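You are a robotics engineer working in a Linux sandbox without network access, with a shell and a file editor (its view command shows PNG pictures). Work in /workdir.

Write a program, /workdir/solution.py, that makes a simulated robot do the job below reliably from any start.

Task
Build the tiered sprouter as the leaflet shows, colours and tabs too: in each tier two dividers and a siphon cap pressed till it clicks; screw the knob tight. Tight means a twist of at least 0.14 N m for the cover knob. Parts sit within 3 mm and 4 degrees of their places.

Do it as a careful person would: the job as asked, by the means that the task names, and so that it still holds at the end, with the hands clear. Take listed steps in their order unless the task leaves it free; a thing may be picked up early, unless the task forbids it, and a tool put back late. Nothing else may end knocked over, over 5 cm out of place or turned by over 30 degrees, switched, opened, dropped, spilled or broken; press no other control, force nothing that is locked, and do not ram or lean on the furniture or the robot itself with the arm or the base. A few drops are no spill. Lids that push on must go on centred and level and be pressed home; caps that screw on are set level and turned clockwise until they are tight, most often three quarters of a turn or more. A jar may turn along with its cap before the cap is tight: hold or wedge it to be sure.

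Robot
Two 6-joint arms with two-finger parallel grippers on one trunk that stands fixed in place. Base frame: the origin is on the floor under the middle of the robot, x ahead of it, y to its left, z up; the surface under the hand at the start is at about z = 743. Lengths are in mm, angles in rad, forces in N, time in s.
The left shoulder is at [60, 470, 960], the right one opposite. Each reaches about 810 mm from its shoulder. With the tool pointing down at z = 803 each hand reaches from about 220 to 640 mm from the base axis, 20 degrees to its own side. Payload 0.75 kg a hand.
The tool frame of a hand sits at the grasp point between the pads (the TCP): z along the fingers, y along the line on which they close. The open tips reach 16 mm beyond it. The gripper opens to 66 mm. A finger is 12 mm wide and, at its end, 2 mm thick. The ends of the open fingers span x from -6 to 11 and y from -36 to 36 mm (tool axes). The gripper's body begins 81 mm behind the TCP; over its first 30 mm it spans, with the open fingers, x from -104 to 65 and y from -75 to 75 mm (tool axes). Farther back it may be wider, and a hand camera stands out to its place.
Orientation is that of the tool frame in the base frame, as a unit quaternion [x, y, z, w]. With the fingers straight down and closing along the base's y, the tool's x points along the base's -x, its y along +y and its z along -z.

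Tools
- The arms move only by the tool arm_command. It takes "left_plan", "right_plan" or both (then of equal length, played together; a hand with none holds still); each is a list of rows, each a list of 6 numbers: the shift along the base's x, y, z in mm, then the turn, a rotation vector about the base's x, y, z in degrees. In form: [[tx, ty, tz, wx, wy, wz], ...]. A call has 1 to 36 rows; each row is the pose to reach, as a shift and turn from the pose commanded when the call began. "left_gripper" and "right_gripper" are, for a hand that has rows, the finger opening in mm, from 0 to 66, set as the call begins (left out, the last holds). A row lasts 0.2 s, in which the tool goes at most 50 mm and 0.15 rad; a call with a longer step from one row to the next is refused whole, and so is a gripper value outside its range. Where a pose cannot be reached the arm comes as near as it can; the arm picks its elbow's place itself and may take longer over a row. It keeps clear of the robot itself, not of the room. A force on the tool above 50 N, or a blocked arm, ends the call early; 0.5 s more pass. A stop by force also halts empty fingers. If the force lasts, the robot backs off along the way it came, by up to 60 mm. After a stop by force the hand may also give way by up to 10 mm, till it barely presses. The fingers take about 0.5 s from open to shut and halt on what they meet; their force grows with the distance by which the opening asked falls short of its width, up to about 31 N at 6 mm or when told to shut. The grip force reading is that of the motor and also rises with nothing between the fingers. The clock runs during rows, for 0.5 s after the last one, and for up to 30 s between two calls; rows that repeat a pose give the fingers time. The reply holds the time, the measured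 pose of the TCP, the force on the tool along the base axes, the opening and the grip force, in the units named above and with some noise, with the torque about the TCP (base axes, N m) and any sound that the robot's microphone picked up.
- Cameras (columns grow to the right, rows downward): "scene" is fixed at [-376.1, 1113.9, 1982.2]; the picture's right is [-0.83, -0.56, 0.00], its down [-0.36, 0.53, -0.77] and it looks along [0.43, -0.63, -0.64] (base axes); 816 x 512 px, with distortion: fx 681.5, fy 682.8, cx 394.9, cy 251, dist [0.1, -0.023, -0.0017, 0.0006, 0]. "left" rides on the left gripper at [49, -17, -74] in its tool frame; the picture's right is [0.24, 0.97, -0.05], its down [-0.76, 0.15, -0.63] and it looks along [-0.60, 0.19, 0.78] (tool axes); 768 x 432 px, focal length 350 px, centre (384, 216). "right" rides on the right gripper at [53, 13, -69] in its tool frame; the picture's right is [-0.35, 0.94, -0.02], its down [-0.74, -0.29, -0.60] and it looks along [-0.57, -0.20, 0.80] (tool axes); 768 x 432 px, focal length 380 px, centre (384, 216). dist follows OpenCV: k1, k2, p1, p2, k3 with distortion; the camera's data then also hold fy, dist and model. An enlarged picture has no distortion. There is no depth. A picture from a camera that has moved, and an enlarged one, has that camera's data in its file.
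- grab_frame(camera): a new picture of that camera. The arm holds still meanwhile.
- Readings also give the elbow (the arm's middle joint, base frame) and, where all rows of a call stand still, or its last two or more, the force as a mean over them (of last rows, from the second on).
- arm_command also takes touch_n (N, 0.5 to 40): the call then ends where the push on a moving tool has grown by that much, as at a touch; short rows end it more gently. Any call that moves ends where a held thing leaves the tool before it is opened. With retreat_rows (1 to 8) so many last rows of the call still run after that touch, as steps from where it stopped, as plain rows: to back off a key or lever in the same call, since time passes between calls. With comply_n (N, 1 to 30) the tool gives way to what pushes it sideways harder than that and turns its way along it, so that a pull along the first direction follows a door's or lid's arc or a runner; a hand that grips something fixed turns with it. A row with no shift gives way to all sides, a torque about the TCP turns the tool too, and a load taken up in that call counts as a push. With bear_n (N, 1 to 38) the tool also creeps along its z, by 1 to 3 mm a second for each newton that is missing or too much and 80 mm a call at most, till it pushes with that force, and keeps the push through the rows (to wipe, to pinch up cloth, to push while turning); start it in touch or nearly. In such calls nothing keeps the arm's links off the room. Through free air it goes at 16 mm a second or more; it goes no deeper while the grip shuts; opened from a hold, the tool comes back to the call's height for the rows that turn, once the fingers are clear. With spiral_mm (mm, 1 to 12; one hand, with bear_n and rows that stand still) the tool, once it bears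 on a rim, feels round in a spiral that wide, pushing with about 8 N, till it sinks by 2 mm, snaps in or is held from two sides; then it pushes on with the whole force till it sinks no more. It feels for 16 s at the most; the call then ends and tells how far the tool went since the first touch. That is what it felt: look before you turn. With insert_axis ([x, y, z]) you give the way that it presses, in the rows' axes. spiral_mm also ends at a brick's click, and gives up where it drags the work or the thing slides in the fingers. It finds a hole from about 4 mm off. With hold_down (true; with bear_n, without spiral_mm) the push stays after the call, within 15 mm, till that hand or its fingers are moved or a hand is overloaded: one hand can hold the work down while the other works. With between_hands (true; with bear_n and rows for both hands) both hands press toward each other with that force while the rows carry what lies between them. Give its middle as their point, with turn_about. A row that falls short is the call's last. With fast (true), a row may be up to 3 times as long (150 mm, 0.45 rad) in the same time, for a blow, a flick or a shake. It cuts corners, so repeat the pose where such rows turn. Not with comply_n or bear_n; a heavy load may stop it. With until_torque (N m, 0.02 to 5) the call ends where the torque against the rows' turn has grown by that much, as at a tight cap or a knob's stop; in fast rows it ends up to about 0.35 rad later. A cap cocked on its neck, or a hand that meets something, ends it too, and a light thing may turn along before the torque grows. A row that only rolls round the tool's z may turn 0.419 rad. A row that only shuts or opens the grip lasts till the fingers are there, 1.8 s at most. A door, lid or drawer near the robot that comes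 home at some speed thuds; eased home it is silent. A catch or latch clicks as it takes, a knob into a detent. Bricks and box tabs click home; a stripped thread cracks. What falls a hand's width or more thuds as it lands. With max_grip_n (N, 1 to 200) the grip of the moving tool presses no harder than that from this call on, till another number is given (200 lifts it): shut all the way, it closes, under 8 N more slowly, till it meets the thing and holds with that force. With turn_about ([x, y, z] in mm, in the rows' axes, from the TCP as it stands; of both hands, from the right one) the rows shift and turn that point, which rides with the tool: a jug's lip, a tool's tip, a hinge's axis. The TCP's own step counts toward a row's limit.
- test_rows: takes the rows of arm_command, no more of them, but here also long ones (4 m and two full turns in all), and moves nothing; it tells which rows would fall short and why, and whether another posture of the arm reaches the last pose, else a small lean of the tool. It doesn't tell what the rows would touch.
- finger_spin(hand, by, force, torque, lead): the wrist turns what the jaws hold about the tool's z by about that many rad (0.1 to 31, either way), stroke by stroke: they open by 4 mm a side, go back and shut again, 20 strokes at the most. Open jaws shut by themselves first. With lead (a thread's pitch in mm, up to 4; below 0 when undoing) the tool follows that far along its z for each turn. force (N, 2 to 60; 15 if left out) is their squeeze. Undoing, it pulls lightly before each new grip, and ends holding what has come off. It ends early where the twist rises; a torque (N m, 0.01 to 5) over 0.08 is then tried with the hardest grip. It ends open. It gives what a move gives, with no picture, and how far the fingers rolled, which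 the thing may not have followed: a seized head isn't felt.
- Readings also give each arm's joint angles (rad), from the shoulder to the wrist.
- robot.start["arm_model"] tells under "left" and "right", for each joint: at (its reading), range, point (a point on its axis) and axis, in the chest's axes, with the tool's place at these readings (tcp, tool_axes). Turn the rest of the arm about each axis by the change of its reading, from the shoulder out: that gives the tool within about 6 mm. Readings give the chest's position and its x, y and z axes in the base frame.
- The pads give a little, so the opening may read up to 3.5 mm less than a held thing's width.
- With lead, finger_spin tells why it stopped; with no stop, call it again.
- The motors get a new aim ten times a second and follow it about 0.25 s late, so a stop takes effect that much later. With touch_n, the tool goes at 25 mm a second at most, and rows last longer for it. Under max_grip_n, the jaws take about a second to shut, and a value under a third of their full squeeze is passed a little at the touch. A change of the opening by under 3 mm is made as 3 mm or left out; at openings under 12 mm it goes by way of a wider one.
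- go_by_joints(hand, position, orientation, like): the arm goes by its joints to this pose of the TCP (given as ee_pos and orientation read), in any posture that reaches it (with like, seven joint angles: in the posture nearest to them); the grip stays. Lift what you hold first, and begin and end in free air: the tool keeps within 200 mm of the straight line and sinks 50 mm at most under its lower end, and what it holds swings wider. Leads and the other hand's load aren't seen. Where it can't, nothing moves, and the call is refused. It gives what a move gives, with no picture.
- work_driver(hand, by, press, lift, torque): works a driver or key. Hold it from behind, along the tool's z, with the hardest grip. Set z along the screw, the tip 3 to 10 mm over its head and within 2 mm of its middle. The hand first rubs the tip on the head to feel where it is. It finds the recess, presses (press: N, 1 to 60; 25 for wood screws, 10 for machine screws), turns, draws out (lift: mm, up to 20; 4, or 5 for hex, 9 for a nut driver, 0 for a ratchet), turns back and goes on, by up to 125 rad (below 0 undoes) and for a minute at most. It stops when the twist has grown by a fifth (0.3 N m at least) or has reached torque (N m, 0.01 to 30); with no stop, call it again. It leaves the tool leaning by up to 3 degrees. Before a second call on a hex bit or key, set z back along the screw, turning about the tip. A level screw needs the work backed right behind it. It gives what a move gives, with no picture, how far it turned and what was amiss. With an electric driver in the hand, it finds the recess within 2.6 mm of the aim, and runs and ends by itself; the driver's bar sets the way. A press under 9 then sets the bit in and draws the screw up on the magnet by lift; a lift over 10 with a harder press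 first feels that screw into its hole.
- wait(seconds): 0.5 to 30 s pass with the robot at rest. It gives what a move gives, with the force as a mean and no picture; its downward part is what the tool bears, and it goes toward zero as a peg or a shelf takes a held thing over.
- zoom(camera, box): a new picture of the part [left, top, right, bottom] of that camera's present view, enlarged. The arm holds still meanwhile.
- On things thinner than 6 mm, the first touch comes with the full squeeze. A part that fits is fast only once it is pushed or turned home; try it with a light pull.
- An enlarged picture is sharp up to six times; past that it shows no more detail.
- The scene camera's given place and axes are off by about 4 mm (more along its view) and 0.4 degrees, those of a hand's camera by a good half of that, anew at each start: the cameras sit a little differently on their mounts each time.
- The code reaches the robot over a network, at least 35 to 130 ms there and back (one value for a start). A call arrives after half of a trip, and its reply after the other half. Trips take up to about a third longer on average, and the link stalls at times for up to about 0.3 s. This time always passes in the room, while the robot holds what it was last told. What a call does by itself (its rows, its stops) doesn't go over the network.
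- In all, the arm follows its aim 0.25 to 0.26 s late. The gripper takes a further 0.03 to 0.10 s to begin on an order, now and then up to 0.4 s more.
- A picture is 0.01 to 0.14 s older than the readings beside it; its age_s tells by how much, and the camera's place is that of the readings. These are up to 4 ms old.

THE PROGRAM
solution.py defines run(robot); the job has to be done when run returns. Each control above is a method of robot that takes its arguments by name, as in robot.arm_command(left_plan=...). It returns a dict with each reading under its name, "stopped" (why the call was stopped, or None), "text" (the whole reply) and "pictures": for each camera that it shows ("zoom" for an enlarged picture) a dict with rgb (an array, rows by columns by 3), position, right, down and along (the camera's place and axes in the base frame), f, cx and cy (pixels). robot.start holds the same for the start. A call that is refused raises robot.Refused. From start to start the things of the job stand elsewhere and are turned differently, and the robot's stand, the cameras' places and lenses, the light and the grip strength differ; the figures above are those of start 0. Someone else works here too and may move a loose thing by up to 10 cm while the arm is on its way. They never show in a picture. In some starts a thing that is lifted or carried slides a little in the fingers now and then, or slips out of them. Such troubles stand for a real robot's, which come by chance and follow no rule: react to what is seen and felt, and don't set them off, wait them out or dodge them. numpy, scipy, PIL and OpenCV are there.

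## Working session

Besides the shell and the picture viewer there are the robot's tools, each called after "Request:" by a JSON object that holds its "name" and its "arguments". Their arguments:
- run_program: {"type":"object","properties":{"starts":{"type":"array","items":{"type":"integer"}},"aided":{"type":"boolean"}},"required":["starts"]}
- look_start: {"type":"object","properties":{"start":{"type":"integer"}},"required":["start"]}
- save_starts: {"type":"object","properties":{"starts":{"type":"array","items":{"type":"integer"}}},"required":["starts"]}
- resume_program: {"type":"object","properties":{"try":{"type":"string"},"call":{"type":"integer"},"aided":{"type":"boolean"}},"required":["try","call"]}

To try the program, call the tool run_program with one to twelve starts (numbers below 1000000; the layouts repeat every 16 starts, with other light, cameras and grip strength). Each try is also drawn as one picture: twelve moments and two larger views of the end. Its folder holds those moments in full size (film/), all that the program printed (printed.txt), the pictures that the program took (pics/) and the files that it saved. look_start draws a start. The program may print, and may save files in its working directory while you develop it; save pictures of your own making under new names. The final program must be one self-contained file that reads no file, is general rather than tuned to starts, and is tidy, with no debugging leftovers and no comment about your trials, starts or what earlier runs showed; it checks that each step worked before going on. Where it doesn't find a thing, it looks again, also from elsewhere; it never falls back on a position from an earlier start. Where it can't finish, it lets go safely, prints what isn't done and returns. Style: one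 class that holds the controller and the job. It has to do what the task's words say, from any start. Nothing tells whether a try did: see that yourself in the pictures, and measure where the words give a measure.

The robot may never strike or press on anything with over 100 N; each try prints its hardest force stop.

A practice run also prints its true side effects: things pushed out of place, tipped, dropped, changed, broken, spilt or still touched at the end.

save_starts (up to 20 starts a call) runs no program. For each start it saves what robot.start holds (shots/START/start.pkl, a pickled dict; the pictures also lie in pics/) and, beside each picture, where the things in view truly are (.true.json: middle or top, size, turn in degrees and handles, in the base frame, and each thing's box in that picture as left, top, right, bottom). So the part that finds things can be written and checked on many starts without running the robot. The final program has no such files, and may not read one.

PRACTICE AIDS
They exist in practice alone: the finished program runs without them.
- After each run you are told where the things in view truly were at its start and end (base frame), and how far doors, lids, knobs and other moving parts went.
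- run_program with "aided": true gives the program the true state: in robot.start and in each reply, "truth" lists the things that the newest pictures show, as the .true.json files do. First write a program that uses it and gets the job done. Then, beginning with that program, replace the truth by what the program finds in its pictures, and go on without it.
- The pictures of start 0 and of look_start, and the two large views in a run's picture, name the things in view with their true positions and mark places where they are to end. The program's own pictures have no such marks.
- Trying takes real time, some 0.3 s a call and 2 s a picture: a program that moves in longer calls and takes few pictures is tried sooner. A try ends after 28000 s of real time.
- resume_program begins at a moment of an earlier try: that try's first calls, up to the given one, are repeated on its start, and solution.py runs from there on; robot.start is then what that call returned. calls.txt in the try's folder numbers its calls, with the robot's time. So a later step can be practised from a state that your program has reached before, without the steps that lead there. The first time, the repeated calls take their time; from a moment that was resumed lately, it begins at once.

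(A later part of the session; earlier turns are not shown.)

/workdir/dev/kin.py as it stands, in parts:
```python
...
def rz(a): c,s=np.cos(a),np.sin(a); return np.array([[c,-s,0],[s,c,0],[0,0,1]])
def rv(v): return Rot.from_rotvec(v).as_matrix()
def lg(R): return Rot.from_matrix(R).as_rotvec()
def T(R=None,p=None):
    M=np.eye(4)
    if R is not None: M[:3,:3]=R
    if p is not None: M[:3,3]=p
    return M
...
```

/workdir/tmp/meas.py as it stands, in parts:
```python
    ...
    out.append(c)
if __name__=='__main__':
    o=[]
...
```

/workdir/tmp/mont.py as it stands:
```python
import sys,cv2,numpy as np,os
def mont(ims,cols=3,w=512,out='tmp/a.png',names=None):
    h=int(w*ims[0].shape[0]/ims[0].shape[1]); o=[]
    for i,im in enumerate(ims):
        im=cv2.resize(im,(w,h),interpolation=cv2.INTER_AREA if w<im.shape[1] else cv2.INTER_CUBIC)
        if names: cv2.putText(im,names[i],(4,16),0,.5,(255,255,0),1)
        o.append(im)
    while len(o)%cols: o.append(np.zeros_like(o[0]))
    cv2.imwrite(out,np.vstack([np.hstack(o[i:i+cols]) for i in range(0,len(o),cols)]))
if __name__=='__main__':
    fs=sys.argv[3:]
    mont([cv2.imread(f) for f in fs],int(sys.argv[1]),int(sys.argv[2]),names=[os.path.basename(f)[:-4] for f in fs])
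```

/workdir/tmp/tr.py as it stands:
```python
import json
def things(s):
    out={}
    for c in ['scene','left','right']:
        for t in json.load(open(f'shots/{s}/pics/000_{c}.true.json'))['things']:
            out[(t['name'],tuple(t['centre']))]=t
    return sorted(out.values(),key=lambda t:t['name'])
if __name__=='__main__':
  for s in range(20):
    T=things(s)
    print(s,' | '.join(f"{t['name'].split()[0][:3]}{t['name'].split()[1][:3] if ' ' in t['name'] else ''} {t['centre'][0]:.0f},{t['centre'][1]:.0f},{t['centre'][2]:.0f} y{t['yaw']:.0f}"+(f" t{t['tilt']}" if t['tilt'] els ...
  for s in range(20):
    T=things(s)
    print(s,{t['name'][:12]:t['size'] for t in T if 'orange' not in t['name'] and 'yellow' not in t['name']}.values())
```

View /workdir/tmp/a.png

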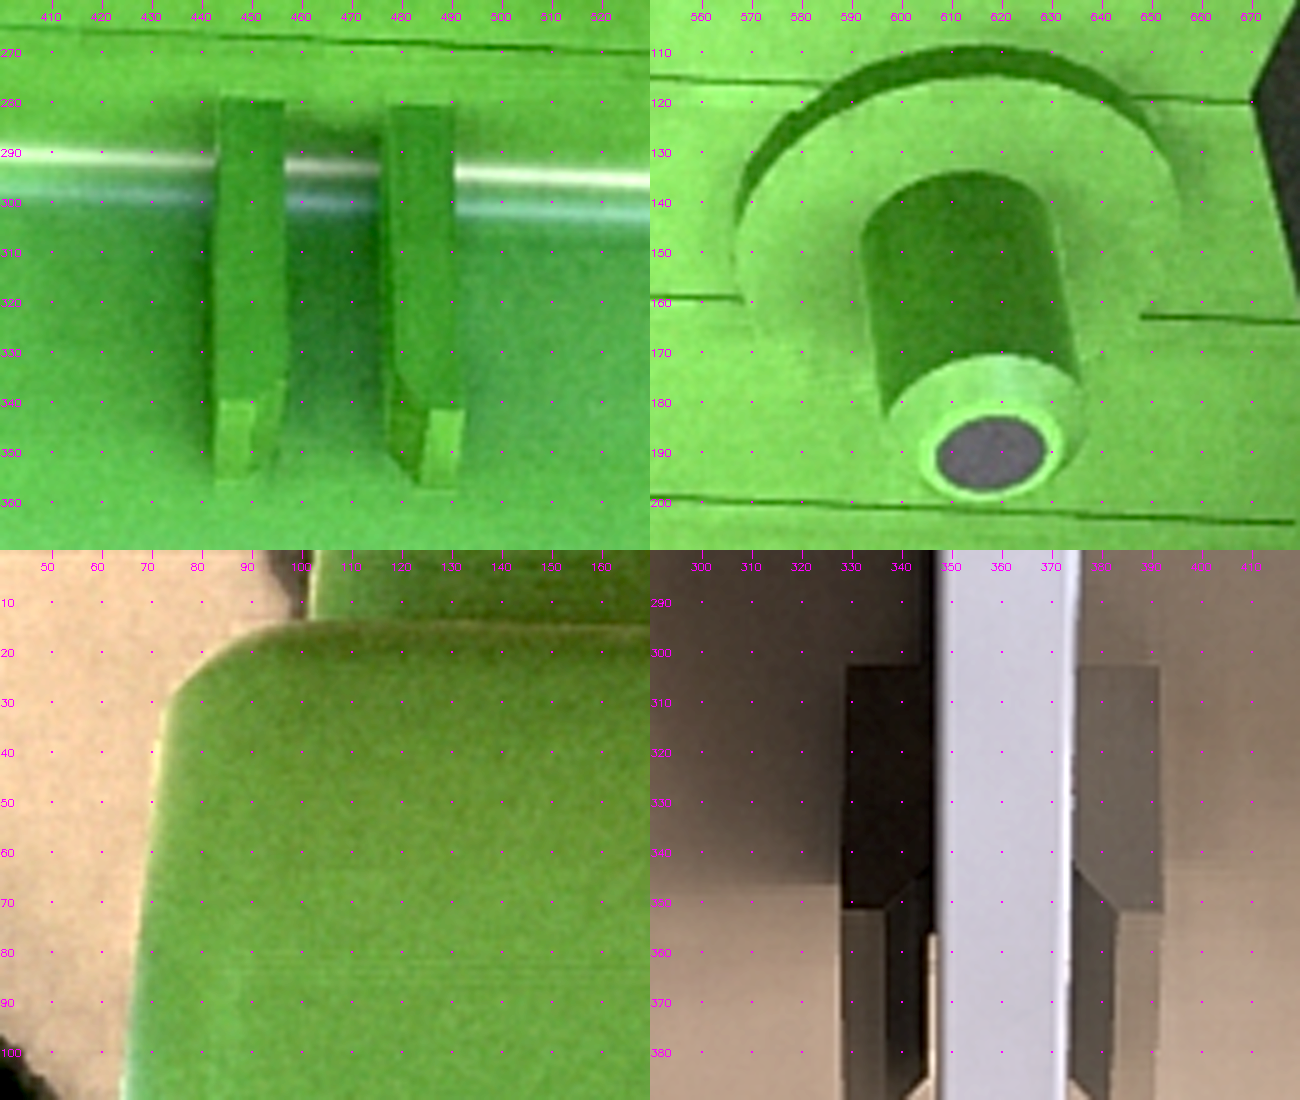

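View /workdir/tmp/b.png

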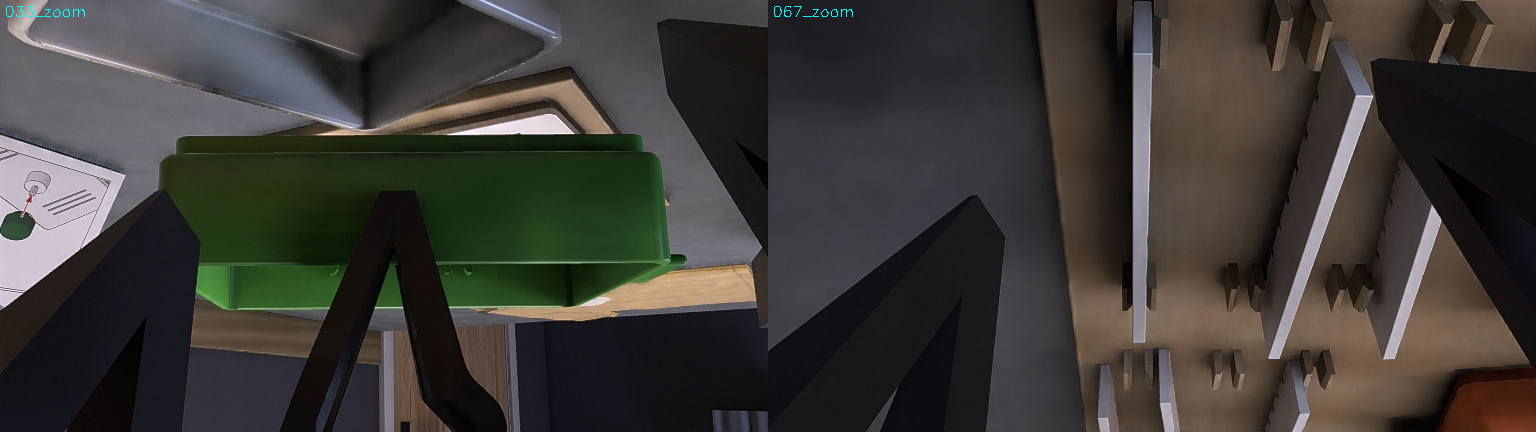

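```bash
cd /workdir && cat > dev/fit0.py <<'E'
from kin import *
import cv2, json
from types import SimpleNamespace as NS
inv=np.linalg.inv
def unit(v): return v/np.maximum(np.linalg.norm(v,axis=-1,keepdims=True),1e-9)
def apply(M,P): return np.asarray(P)@M[:3,:3].T+M[:3,3]
def ring(hx,hy,r,z,cx=0,n=5):
    o=[]
    for k,(sx,sy) in enumerate([(1,1),(-1,1),(-1,-1),(1,-1)]):
        for a in np.linspace(0,np.pi/2,n)+k*np.pi/2: o.append([cx+sx*(hx-r)+r*np.cos(a),sy*(hy-r)+r*np.sin(a),z])
    return np.array(o)
def circle(r,z,cx=0,n=32):
    a=np.arange(n)*2*np.pi/n; return np.c_[cx+r*np.cos(a),r*np.sin(a),np.full(n,z)]
def slab(hx,hy,r,z0,z1,b0,b1,cx=0):
    o=[]
    for a in np.radians([0,30,60,90]):
        for z,b,s in ((z0,b0,1),(z1,b1,-1)):
            d=b*(1-np.cos(a)); o.append(ring(hx-d,hy-d,max(r-d,.01),z+s*b*(1-np.sin(a)),cx))
    return np.vstack(o)
def loop(P): return np.stack([P,np.roll(P,-1,0)],1)
def walls(hx,hy,t,z0,z1,m=3):
    return [[[-hx+m,-hy,z0],[hx-m,-hy+t,z1]],[[-hx+m,hy-t,z0],[hx-m,hy,z1]],[[-hx,-hy+m,z0],[-hx+t,hy-m,z1]],[[hx-t,-hy+m,z0],[hx,hy-m,z1]]]
TIER=NS(hulls=[slab(75,55,5,6,40,1,1),slab(71.7,51.7,2,0,8,.5,.1),slab(10,22,1.2,28,32,1.2,1.2,83)],lines=[],
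   boxes=np.array(walls(74.4,54.4,1.5,6.6,39.5)+[[[-72,-52,6.5],[72,52,8]],[[-70.5,-50.5,.6],[70.5,50.5,8]],[[74,-21.3,28.6],[92.3,21.3,31.4]]]))
BASE=NS(hulls=[slab(78,58,8,0,42,2,2)],lines=[],boxes=np.array(walls(77,57,4,1,41,4)))
def vents():
    o=[]
    for x in (-56,-48,-40,40,48,56): o.append(loop(np.array([[x-1,-30,9],[x-1,30,9],[x+1,30,9],[x+1,-30,9.]])))
    return np.vstack(o)
COVER=NS(hulls=[],lines=[(vents(),'dark'),(loop(ring(74.7,54.7,5,9)),'dark')],boxes=np.array([[[-12,-12,9.5],[12,12,22]],[[-4,-4,9.5],[4,4,32]]]))
HUES={'green':(105,22,.3),'yellow':(45,12,.55),'orange':(23,10,.55),'red':(-2,14,.5),'knob':(132,22,.25)}
def ramp(x,a,b): return np.clip((x-a)/(b-a),0,1)
def member(rgb,c):
    h,s,v=np.moveaxis(cv2.cvtColor(np.ascontiguousarray(rgb,dtype='f4'),cv2.COLOR_RGB2HSV),-1,0)
    if c=='white': return ramp(s,.35,.2)*ramp(v,30,60)
    h0,dh,s0=HUES[c]
    return ramp(abs((h-h0+180)%360-180),dh+3,dh-3)*ramp(s,s0-.08,s0+.08)*ramp(v,12,30)
def view(p):
    R=np.array([p['right'],p['down'],p['along']]).T; u,_,vt=np.linalg.svd(R)
    return NS(rgb=cv2.GaussianBlur(p['rgb'].astype('f4'),(0,0),.7),raw=p['rgb'],f=p['f'],c=np.array([p['cx'],p['cy']])-.5,pose=T(u@vt,p['position']))
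def load(path):
    d=json.load(open(path+'.json')); d['rgb']=cv2.imread(path+'.png')[...,::-1]; return view(d)
def project(v,X):
    Q=apply(inv(v.pose),X); return v.c+v.f*Q[:,:2]/np.maximum(Q[:,2:],1),Q
def samples(v,o,objs,s,gap=5):
    eye=apply(inv(o.pose),v.pose[:3,3])/s; segs=[]
    for H in o.shape.hulls:
        z=unit(np.clip(eye,H.min(0),H.max(0))-eye); x=unit(np.cross(z,[.3,.5,.81])); Q=(H-eye)@np.array([x,np.cross(z,x),z]).T
        i=cv2.convexHull((Q[:,:2]/Q[:,2:]*1000).astype('f4'),clockwise=True,returnPoints=False)[:,0]
        segs.append((loop(H[i]),'sil'))
    segs+=o.shape.lines
    S=np.vstack([a for a,_ in segs]); kind=np.concatenate([[k]*len(a) for a,k in segs])
    A,B=S[:,0]-eye,S[:,1]-eye; ln=np.linalg.norm(unit(A)-unit(B),axis=1)*v.f+1e-9; cum=np.r_[0,np.cumsum(ln)]
    t=np.arange(gap/2,cum[-1],gap); i=np.searchsorted(cum,t)-1; u=(t-cum[i])/ln[i]
    da,db=np.linalg.norm(A[i],axis=1),np.linalg.norm(B[i],axis=1); u=u*da/(u*da+(1-u)*db)
    tan=unit(S[i,1]-S[i,0]); P=S[i,0]+(S[i,1]-S[i,0])*u[:,None]; kind=kind[i]
    X=apply(o.pose,P*s); uv,Q=project(v,X); d=unit(project(v,apply(o.pose,(P+tan*.1)*s))[0]-uv)
    ok=(Q[:,2]>10)&(uv>3).all(1)&(uv<np.array(v.rgb.shape[1::-1])-4).all(1)
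    for b in objs:
        Mi=inv(b.pose); a=apply(Mi,X)/s; e=apply(Mi,v.pose[:3,3])/s; r=unit(e-a)+1e-9
        tt=(b.shape.boxes[None]-a[:,None,None])/r[:,None,None]
        lo,hi=tt.min(2).max(2),tt.max(2).min(2); ok&=~((hi>np.maximum(lo,0))&(lo<np.linalg.norm(e-a,axis=1)[:,None])).any(1)
    return NS(P=P[ok],uv=uv[ok],n=np.c_[-d[:,1],d[:,0]][ok],kind=kind[ok],v=v,o=o)
def search(m,R):
    t=np.arange(-R-3,R+4,dtype='f4'); tan=np.c_[m.n[:,1],-m.n[:,0]]; pr=0
    for k in (-1.6,0,1.6):
        xy=((m.uv+tan*k)[:,None]+m.n[:,None]*t[None,:,None]).astype('f4')
        pr=pr+cv2.remap(m.v.rgb,xy[...,0],xy[...,1],cv2.INTER_LINEAR,borderMode=cv2.BORDER_REPLICATE)/3
    d=pr[:,2:]-pr[:,:-2]; g=np.linalg.norm(d,axis=2); a,b,c=g[:,1:-3],g[:,2:-2],g[:,3:-1]
    pos=t[3:-3]+np.clip((a-c)/(2*np.minimum(a+c-2*b,-1e-3)),-.5,.5)
    lum=pr.max(2); S=((b>=a)&(b>c))*b**2/(b**2+10**2)
    p=member(pr,m.o.colour); pin,pout=np.maximum(p[:,:-6],p[:,1:-5]),np.minimum(p[:,6:],p[:,5:-1])
    dark=d[:,2:-2].sum(2)<0; k=m.kind[:,None]
    w=pin*(1-.85*pout) if m.o.colour!='white' else pin*np.where(dark,1,.5)
    S=S*np.where(k=='sil',w*ramp(lum[:,6:],25,40),np.where(k=='dark',dark*pin,.5))
    i=np.argsort(-S,1)[:,:4]; m.S=np.take_along_axis(S,i,1); m.at=np.take_along_axis(pos,i,1)
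def fit(views,objs,s,js,rounds=(20,8,4),gap=5):
    n=len(js); th=np.zeros(n); nodes=views+objs; s0=s
    for a in nodes: a.pose0=a.pose.copy()
    for R in rounds:
        ms=[m for m in (samples(v,o,objs,s,gap) for v in views for o in objs) if len(m.P)]
        for m in ms: search(m,R)
        for sg in np.geomspace(R/2,max(.8,R/8),5):
            H=np.eye(n); b=-th.copy()
            for m in ms:
                X=apply(m.o.pose,m.P*s); uv,Q=project(m.v,X); e=m.at-((uv-m.uv)*m.n).sum(1)[:,None]
                w=m.S*np.exp(-e**2/(2*sg*sg)); W=w.sum(1); m.e=(w*e).sum(1)/(W+1e-9); m.w=W/(W+.15)
                a=np.c_[m.n,-(m.n*Q[:,:2]).sum(1)/Q[:,2]]*(m.v.f/Q[:,2:])@m.v.pose[:3,:3].T; ro=X-m.o.pose[:3,3]
                J=np.c_[a,np.cross(ro,a)]@m.o.J-np.c_[a,np.cross(X-m.v.pose[:3,3],a)]@m.v.J+np.outer((a*ro).sum(1),js)
                k=m.w/(sg*sg+4); H+=J.T@(J*k[:,None]); b+=J.T@(k*m.e)
            th+=np.linalg.solve(H,b); s=s0*(1+js@th)
            for a in nodes: d=a.J@th; a.pose=T(rv(d[3:])@a.pose0[:3,:3],a.pose0[:3,3]+d[:3])
    return s,ms,H
def draw(v,ms,s,k=2,extra=[]):
    im=cv2.resize(v.raw[...,::-1],None,fx=k,fy=k,interpolation=cv2.INTER_CUBIC)
    for m in ms:
        if m.v is v:
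            for (x,y),w in zip((project(v,apply(m.o.pose,m.P*s))[0]+.5)*k-.5,m.w): cv2.circle(im,(int(x*16),int(y*16)),16,(255,0,0) if w>.5 else (0,0,255),-1,cv2.LINE_AA,4)
    for X in extra: cv2.polylines(im,[(((project(v,X)[0]+.5)*k-.5)*16).astype('i4')],True,(255,0,255),1,cv2.LINE_AA,4)
    return im
def truthobj(t,s):
    n=t['name']; sh,col=(TIER,n.split()[0]) if 'tier' in n else (BASE,'white') if 'base' in n else (COVER,'white') if n=='sprouter cover' else (None,None)
    if sh is None: return None
    R=rz(np.radians(t['yaw'])); off={id(TIER):[9,0,20],id(BASE):[0,-1,21.2],id(COVER):[0,0,15.5]}[id(sh)]
    return NS(shape=sh,colour=col,name=n,pose=T(R,t['centre']-R@off*s))
E
cat > tmp/geo.py <<'E'
import sys; sys.path[:0]=['tmp','dev']
from fit0 import *
from tr import things
from mont import mont
np.set_printoptions(precision=2,suppress=True,linewidth=200)
O={t['name']:truthobj(t,1) for t in things(0)}
V={}; ims=[]
for n,name in [(4,'green tier'),(10,'green tier'),(17,'green tier'),(74,'yellow tier'),(80,'yellow tier'),(24,'sprouter cover'),(31,'sprouter cover'),(55,'sprouter base')]:
    best=None
    for dx,dy in [(0,0),(1,0),(-1,0),(0,1),(0,-1),(1,1),(1,-1),(-1,1),(-1,-1)]:
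        v=load('runs/007_start0/pics/%03d_zoom'%n); p0=v.pose.copy(); v.pose=v.pose@T(p=[dx*7,dy*7,0]); v.J=np.diag([8,8,8,.06,.06,.06]); o=O[name]; o.J=np.zeros((6,6))
        s,ms,H=fit([v],[o],1,np.zeros(6),(40,20,8,4,4))
        if best is None or ms[0].w.sum()>best[0]: best=(ms[0].w.sum(),v,ms)
    _,v,ms=best; m=ms[0]
    print(n,v.pose[:3,3]-p0[:3,3],np.degrees(lg(v.pose[:3,:3]@p0[:3,:3].T)),m.w.mean().round(2),np.sqrt((m.w*m.e**2).sum()/m.w.sum()).round(2))
    ims.append(draw(v,ms,s)); V[n]=inv(o.pose)@v.pose
pickle.dump(V,open('tmp/V.pkl','wb'))
mont(ims,2,800)
E
time python3 tmp/geo.py
```

```text
4 [ 4.69 -3.09  0.43] [1.09 1.02 1.42] 0.58 0.4
10 [-6.13 -5.39 -0.86] [-0.5  -1.92  1.14] 0.59 0.56
17 [-4.74  3.3  -2.32] [1.03 0.3  1.38] 0.42 0.58
74 [-4.57  4.81  1.48] [-0.95 -0.57  1.38] 0.65 0.56
80 [ 5.74 -6.78  2.6 ] [0.39 0.45 1.5 ] 0.65 0.37
24 [-4.39  2.83 -2.6 ] [1.55 0.47 1.08] 0.77 0.61
31 [-4.06 -2.79 -3.22] [ 1.11 -1.21  1.14] 0.83 0.21
55 [-9.7   6.65  3.55] [-1.74 -1.78  0.76] 0.71 0.57
real	0m2.945s
user	0m3.072s
sys	0m0.080s
```

View /workdir/tmp/a.png

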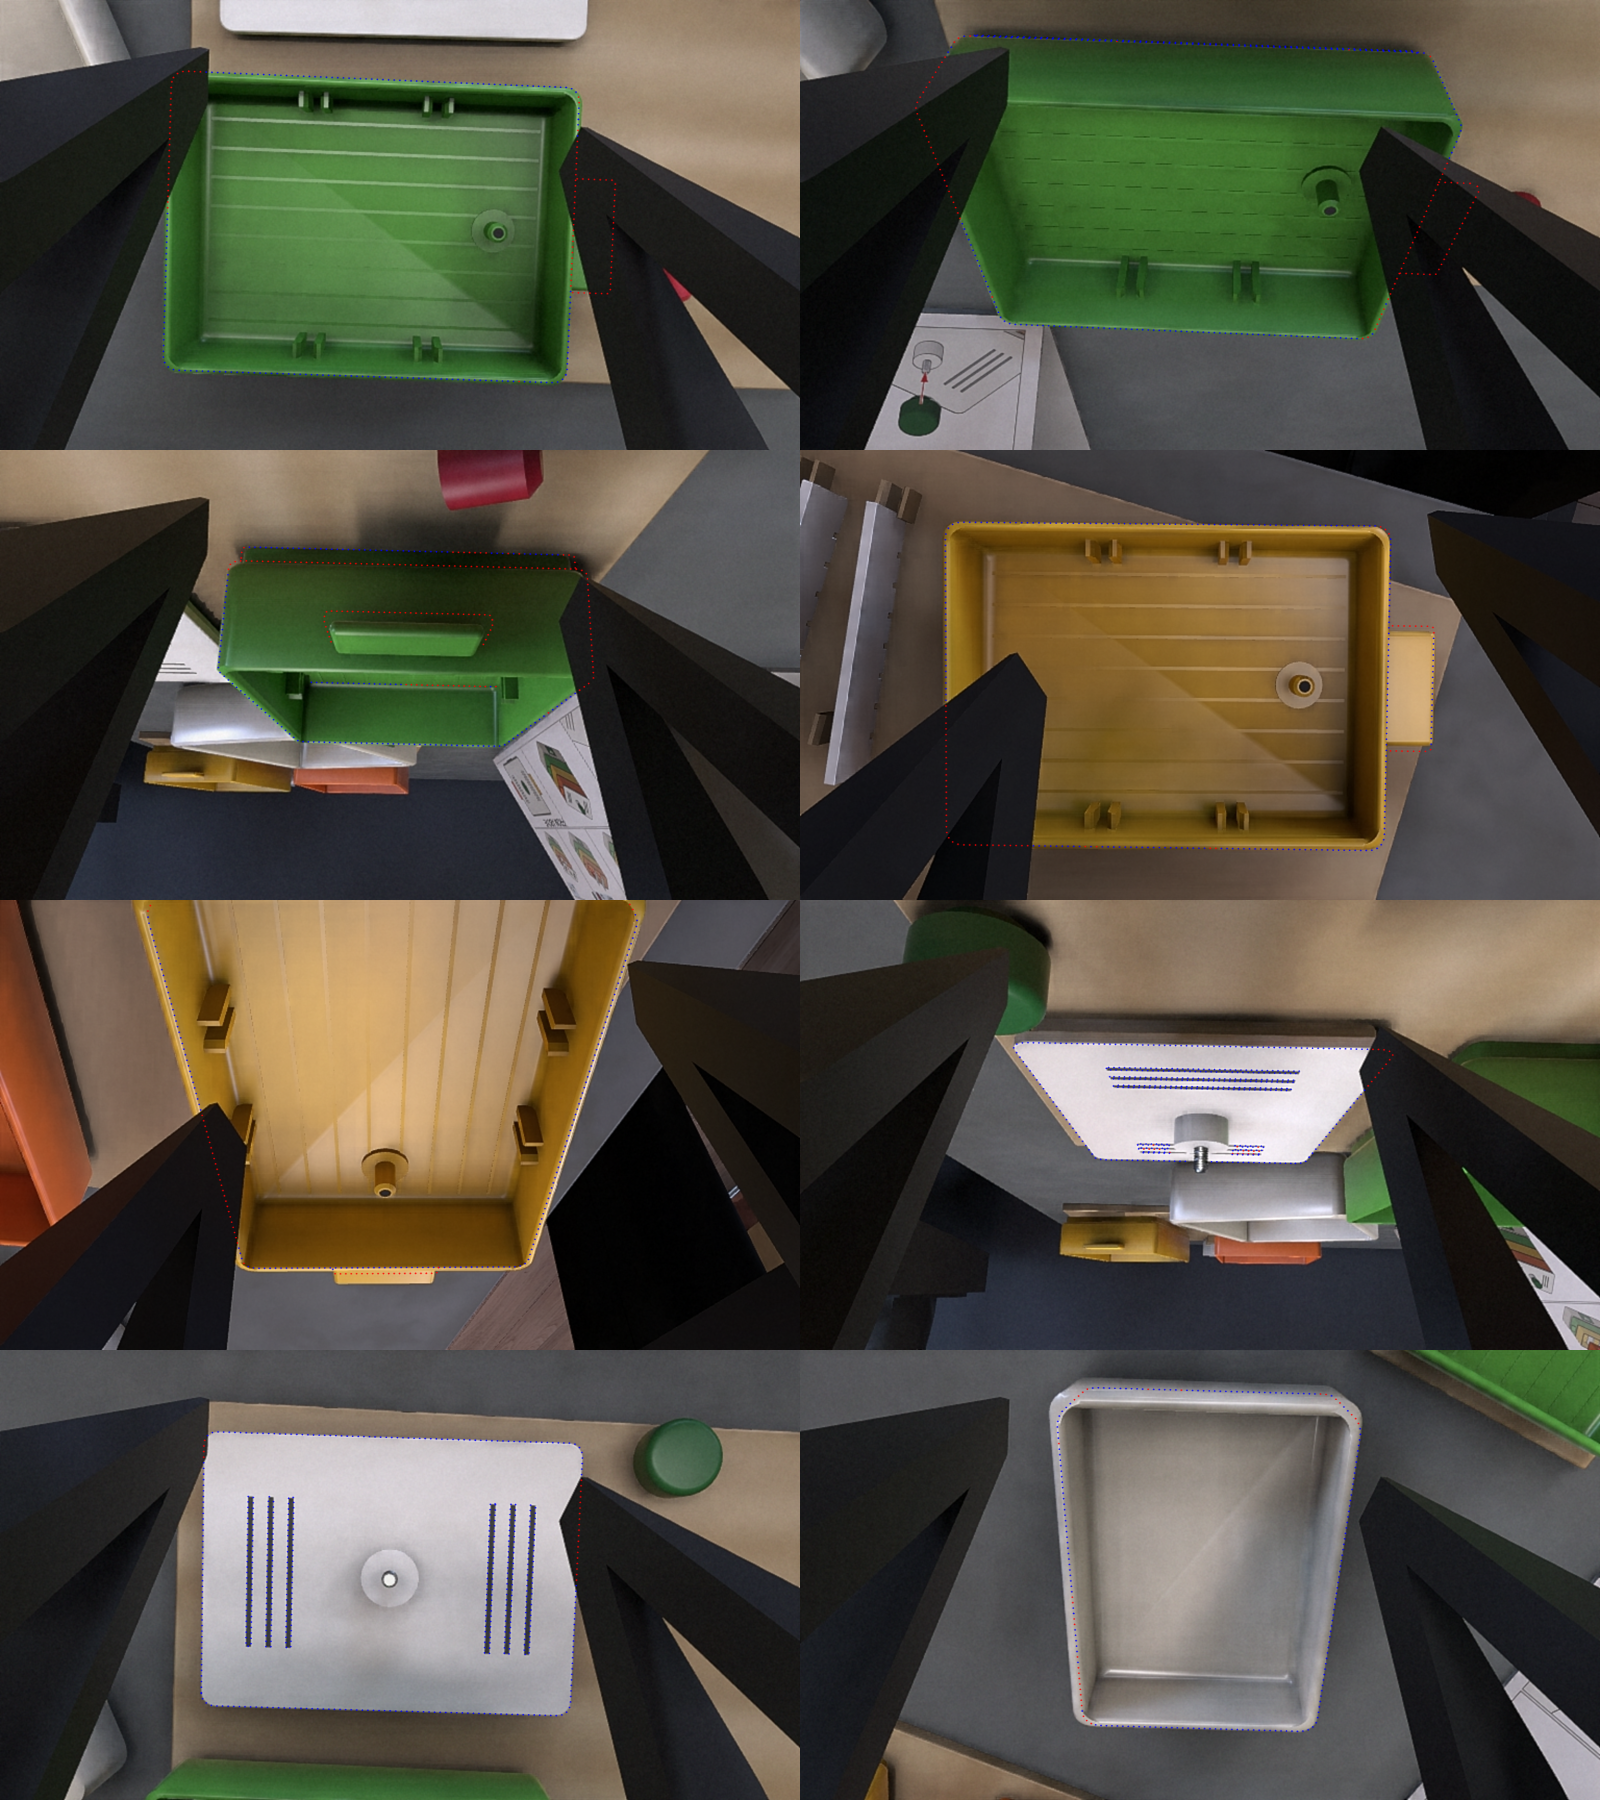

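```bash
cd /workdir && cat > tmp/geo2.py <<'E'
import sys; sys.path[:0]=['tmp','dev']
from fit0 import *
np.set_printoptions(precision=2,suppress=True,linewidth=200)
V=pickle.load(open('tmp/V.pkl','rb'))
def vw(n):
    v=load('runs/007_start0/pics/%03d_zoom'%n); v.pose=V[n if n in V else n-1]; return v
def ray(n,uv):
    v=vw(n); return v.pose[:3,3],unit(v.pose[:3,:3]@np.r_[(np.array(uv)-v.c)/v.f,1])
def tri(*a):
    A=0;b=0
    for n,uv in a:
        p,d=ray(n,uv); M=np.eye(3)-np.outer(d,d); A=A+M; b=b+M@p
    return np.linalg.solve(A,b)
def on(n,uv,ax,val):
    p,d=ray(n,uv); return p+d*(val-p[ax])/d[ax]
def ortho(n,ax,val,r0,r1,k=8):
    v=vw(n); a,b=np.meshgrid(np.arange(r0[0],r0[1],1/k),np.arange(r1[1],r1[0],-1/k)); P=np.insert(np.c_[a.ravel(),b.ravel()],ax,val,1)
    uv=project(v,P)[0].reshape(*a.shape,2).astype('f4'); im=cv2.remap(np.ascontiguousarray(v.raw[...,::-1]),uv[...,0],uv[...,1],cv2.INTER_CUBIC)
    im=(255*(im/max(im.max(),1))**.8).astype('u1')
    for x in range(int(np.ceil(r0[0]/5)*5),r0[1],5):
        cv2.putText(im,str(x),(int((x-r0[0])*k)-8,10),0,.33,(255,0,255),1)
        for y in range(int(np.ceil(r1[0]/5)*5),r1[1],5):
            cv2.circle(im,(int((x-r0[0])*k),int((r1[1]-y)*k)),1,(255,0,255),-1); cv2.putText(im,str(y),(0,int((r1[1]-y)*k)+4),0,.33,(255,0,255),1)
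    return im
if __name__=='__main__':
    print('stem top',tri((11,(617.7,190)),(5,(561,230.5))), tri((11,(617.7,190)),(75,(447*1.28,184.5*1.28))))
    for uv in [(617.7,190),(616,185),(611,151)]: print(on(11,uv,1,0))
    print('rib tops',[on(5,uv,2,24) for uv in [(407,428),(455,429)]])
    for y in (46.6,47.6):
      for uv in [(443.5,279.3),(456.5,279.7),(477,280.3),(490.3,280.7),(443,339.2),(450,339.4),(485,341),(492,341.2),(457,333)]: print(y,on(11,uv,1,y))
    print(on(11,(442.8,356.5),1,52.6))
    ims=[ortho(5,2,24,(-35,35),(30,60),10),ortho(74,2,40,(25,95),(30,60),10),ortho(17,0,75,(-60,10),(-3,45),10),ortho(17,0,93,(-35,35),(-3,45),10),ortho(25,0,0,(-35,35),(0,35),10),ortho(25,0,-75,(-10,60),(-10,25),10),ortho(32,2,9,(-10,60),(-5,35),10),ortho(31,2,9,(10,80),(20,60),10)]
    cv2.imwrite('tmp/a.png',np.vstack([np.hstack(ims[i:i+2]) for i in range(0,8,2)]))
E
python3 tmp/geo2.py
```

```text
stem top [50.51 -0.44 21.39] [50.05 -0.02 21.82]
[50.4   0.   21.83]
[50.22  0.   20.45]
[50.32  0.   10.61]
rib tops [array([ 17.73, -45.29,  24.  ]), array([ 28.36, -45.15,  24.  ])]
46.6 [12.77 46.6  85.09]
46.6 [14.4  46.6  85.07]
46.6 [16.98 46.6  85.03]
46.6 [18.65 46.6  85.01]
46.6 [12.69 46.6  94.36]
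46.6 [13.52 46.6  94.35]
46.6 [17.71 46.6  94.37]
46.6 [18.54 46.6  94.36]
46.6 [14.37 46.6  93.35]
47.6 [12.71 47.6  85.91]
47.6 [14.32 47.6  85.89]
47.6 [16.87 47.6  85.86]
47.6 [18.53 47.6  85.84]
47.6 [12.62 47.6  95.09]
47.6 [13.45 47.6  95.08]
47.6 [17.59 47.6  95.11]
47.6 [18.42 47.6  95.09]
47.6 [14.29 47.6  94.1 ]
[ 12.28  52.6  101.14]
```

View /workdir/tmp/a.png

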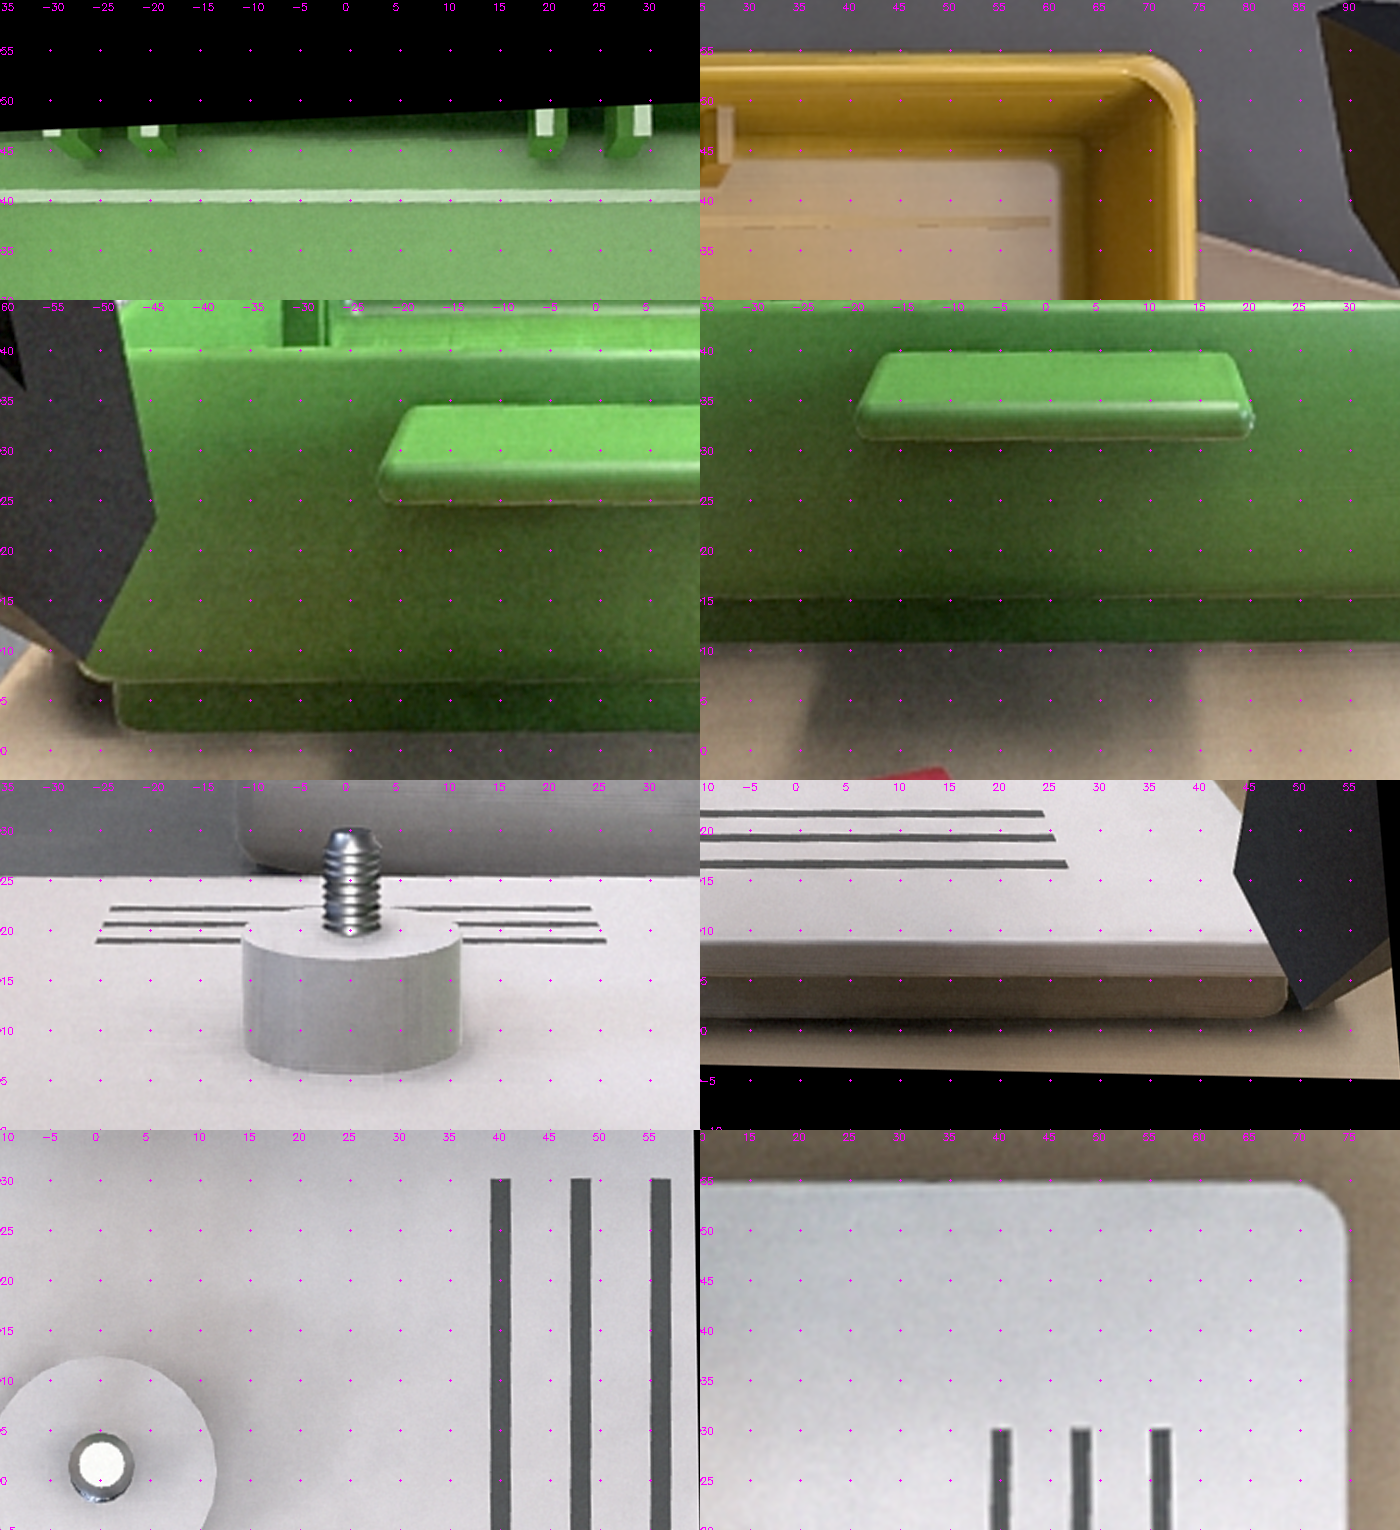

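```bash
cd /workdir && cat > tmp/geo3.py <<'E'
from geo2 import *
from tr import things
import geo2
for uv in [(443.5,279.3),(456.5,279.7),(477,280.3),(490.3,280.7),(443,339.2),(450,339.4),(485,341),(492,341.2),(457,333)]: print(on(11,uv,1,-46.6))
print(on(11,(442.8,356.5),1,-52.6))
s=1.052
O={t['name']:truthobj(t,s) for t in things(2)}
v=load('runs/002_start2/pics/004_zoom'); o=O['sprouter base']; o.J=np.zeros((6,6)); best=None; p0=v.pose.copy()
for dx in (-8,0,8):
  for dy in (-8,0,8):
    v.pose=p0@T(p=[dx,dy,0]); v.J=np.diag([8,8,8,.006,.006,.006]); _,ms,H=fit([v],[o],s,np.zeros(6),(30,12,6,4))
    if best is None or ms[0].w.sum()>best[0]: best=(ms[0].w.sum(),v.pose.copy(),ms)
v.pose=best[1]; ms=best[2]
im=draw(v,ms,s,2,[apply(o.pose,ring(72.6,52.6,3.6,41)*s)])[150:960,330:1300]
cv2.imwrite('tmp/b.png',im)
v.pose=inv(o.pose)@v.pose; v.pose[:3,3]/=s
geo2.vw=lambda n:v
a=ortho(0,1,-59,(-40,40),(0,45),9); b=ortho(0,2,42,(5,85),(20,65),9)
cv2.imwrite('tmp/a.png',np.hstack([im,np.vstack([a,b])]))
import glob
S=np.array([[t['size'] for t in things(k) if t['name'] in('green tier','sprouter base','sprouter cover','cover knob')]+[[t['size'] for t in things(k) if t['name']==n][0] for n in ('bed divider','siphon cap')] for k in range(16)])
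sc=(S[:,1,0]+S[:,1,1]+S[:,3,0])/(168+110+150); print(sc.round(3).tolist()); print((S/sc[:,None,None]).mean(0))
E
PYTHONPATH=tmp python3 tmp/geo3.py
```

```text
Traceback (most recent call last):
  File "/workdir/tmp/geo3.py", line 1, in <module>
    from geo2 import *
  File "/workdir/tmp/geo2.py", line 2, in <module>
    from fit0 import *
  File "/workdir/dev/fit0.py", line 2, in <module>
    import cv2, json
ModuleNotFoundError: No module named 'cv2'
```

View /workdir/tmp/a.png

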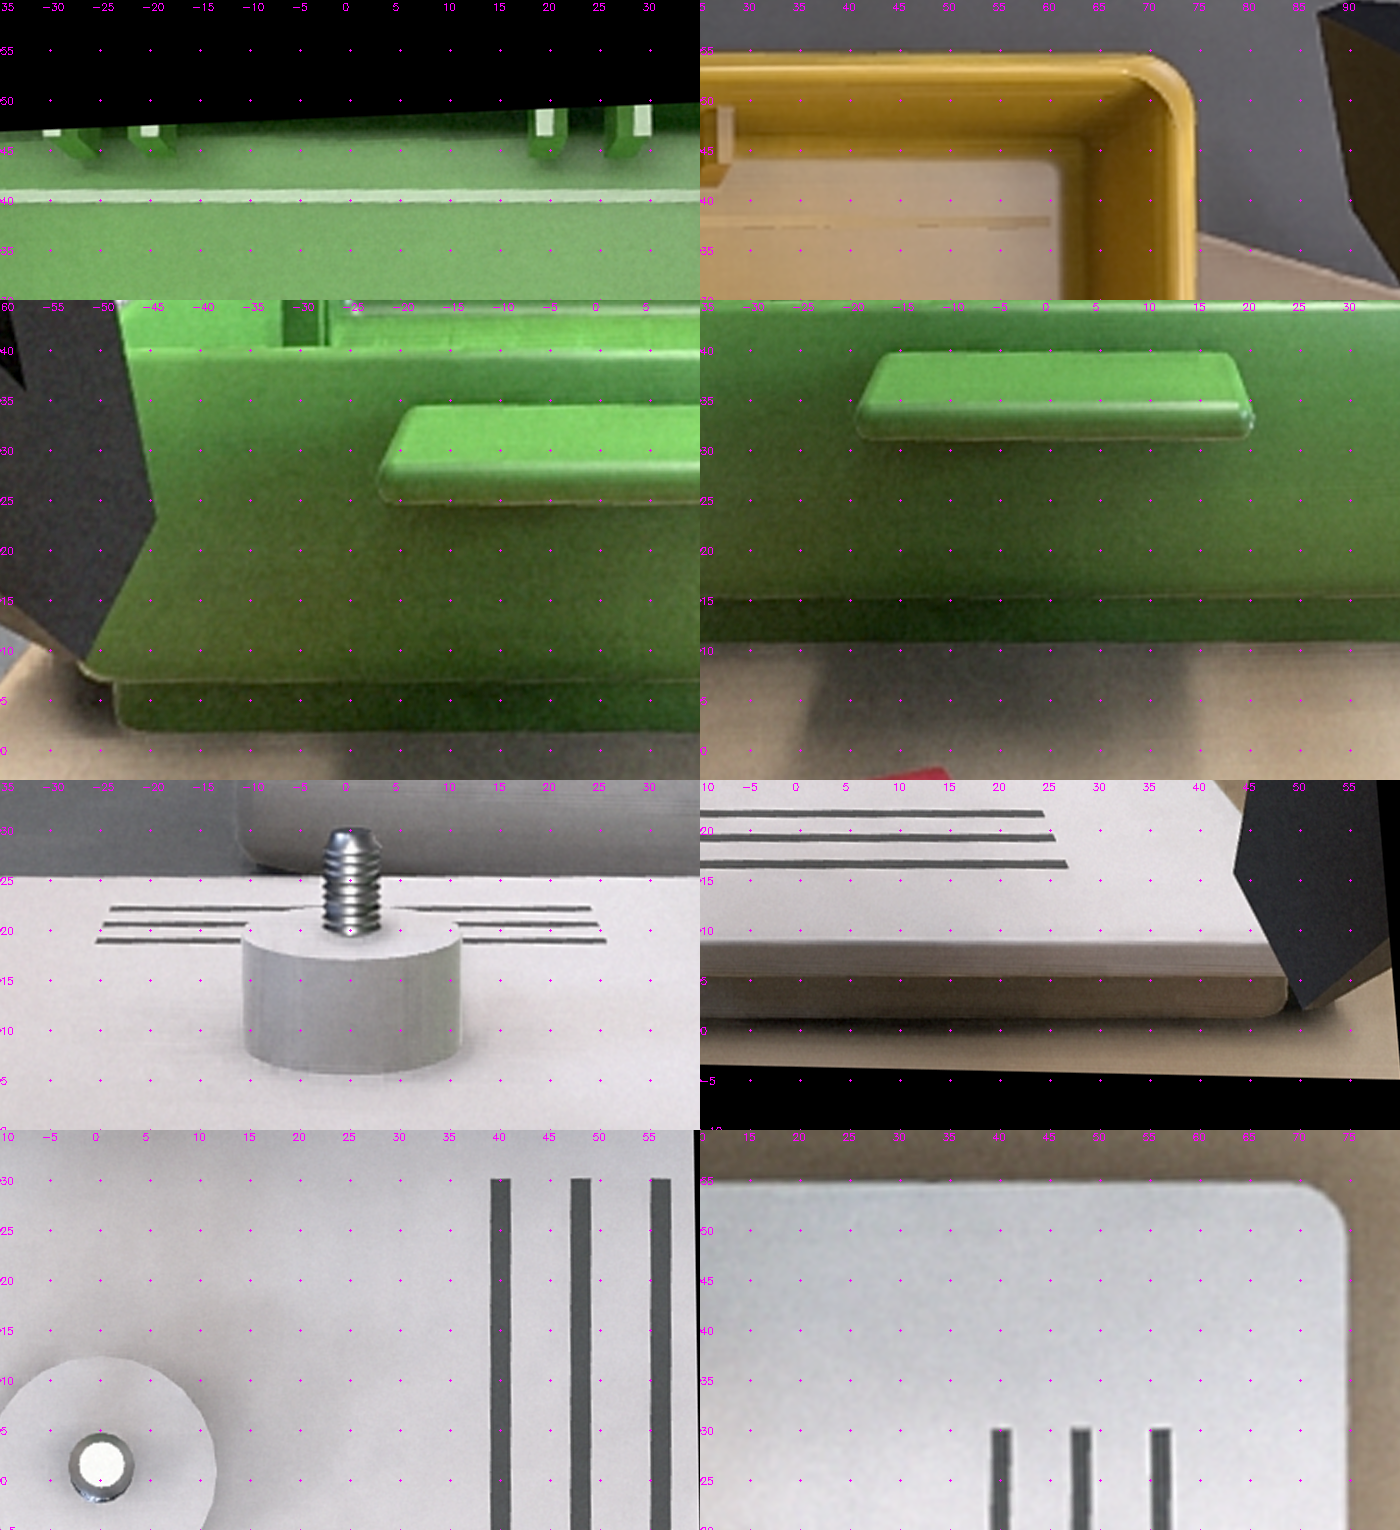

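```bash
cd /workdir && python3 tmp/geo3.py
```

```text
[ 18.67 -46.6    8.08]
[ 21.8  -46.6    8.05]
[ 26.73 -46.6    7.98]
[ 29.92 -46.6    7.93]
[ 18.51 -46.6   25.83]
[ 20.11 -46.6   25.8 ]
[ 28.12 -46.6   25.85]
[ 29.72 -46.6   25.83]
[ 21.74 -46.6   23.91]
[ 18.83 -52.6   26.37]
[1.0, 1.075, 1.054, 1.047, 1.047, 1.03, 1.079, 1.012, 1.037, 1.033, 1.035, 0.965, 0.97, 0.953, 0.972, 1.03]
[[ 29.93  29.93  18.97]
 [167.94 109.99  39.91]
 [156.01 117.75  41.93]
 [150.07 109.99  30.97]
 [  3.92 102.64  23.99]
 [ 16.04  16.04  20.07]]
```

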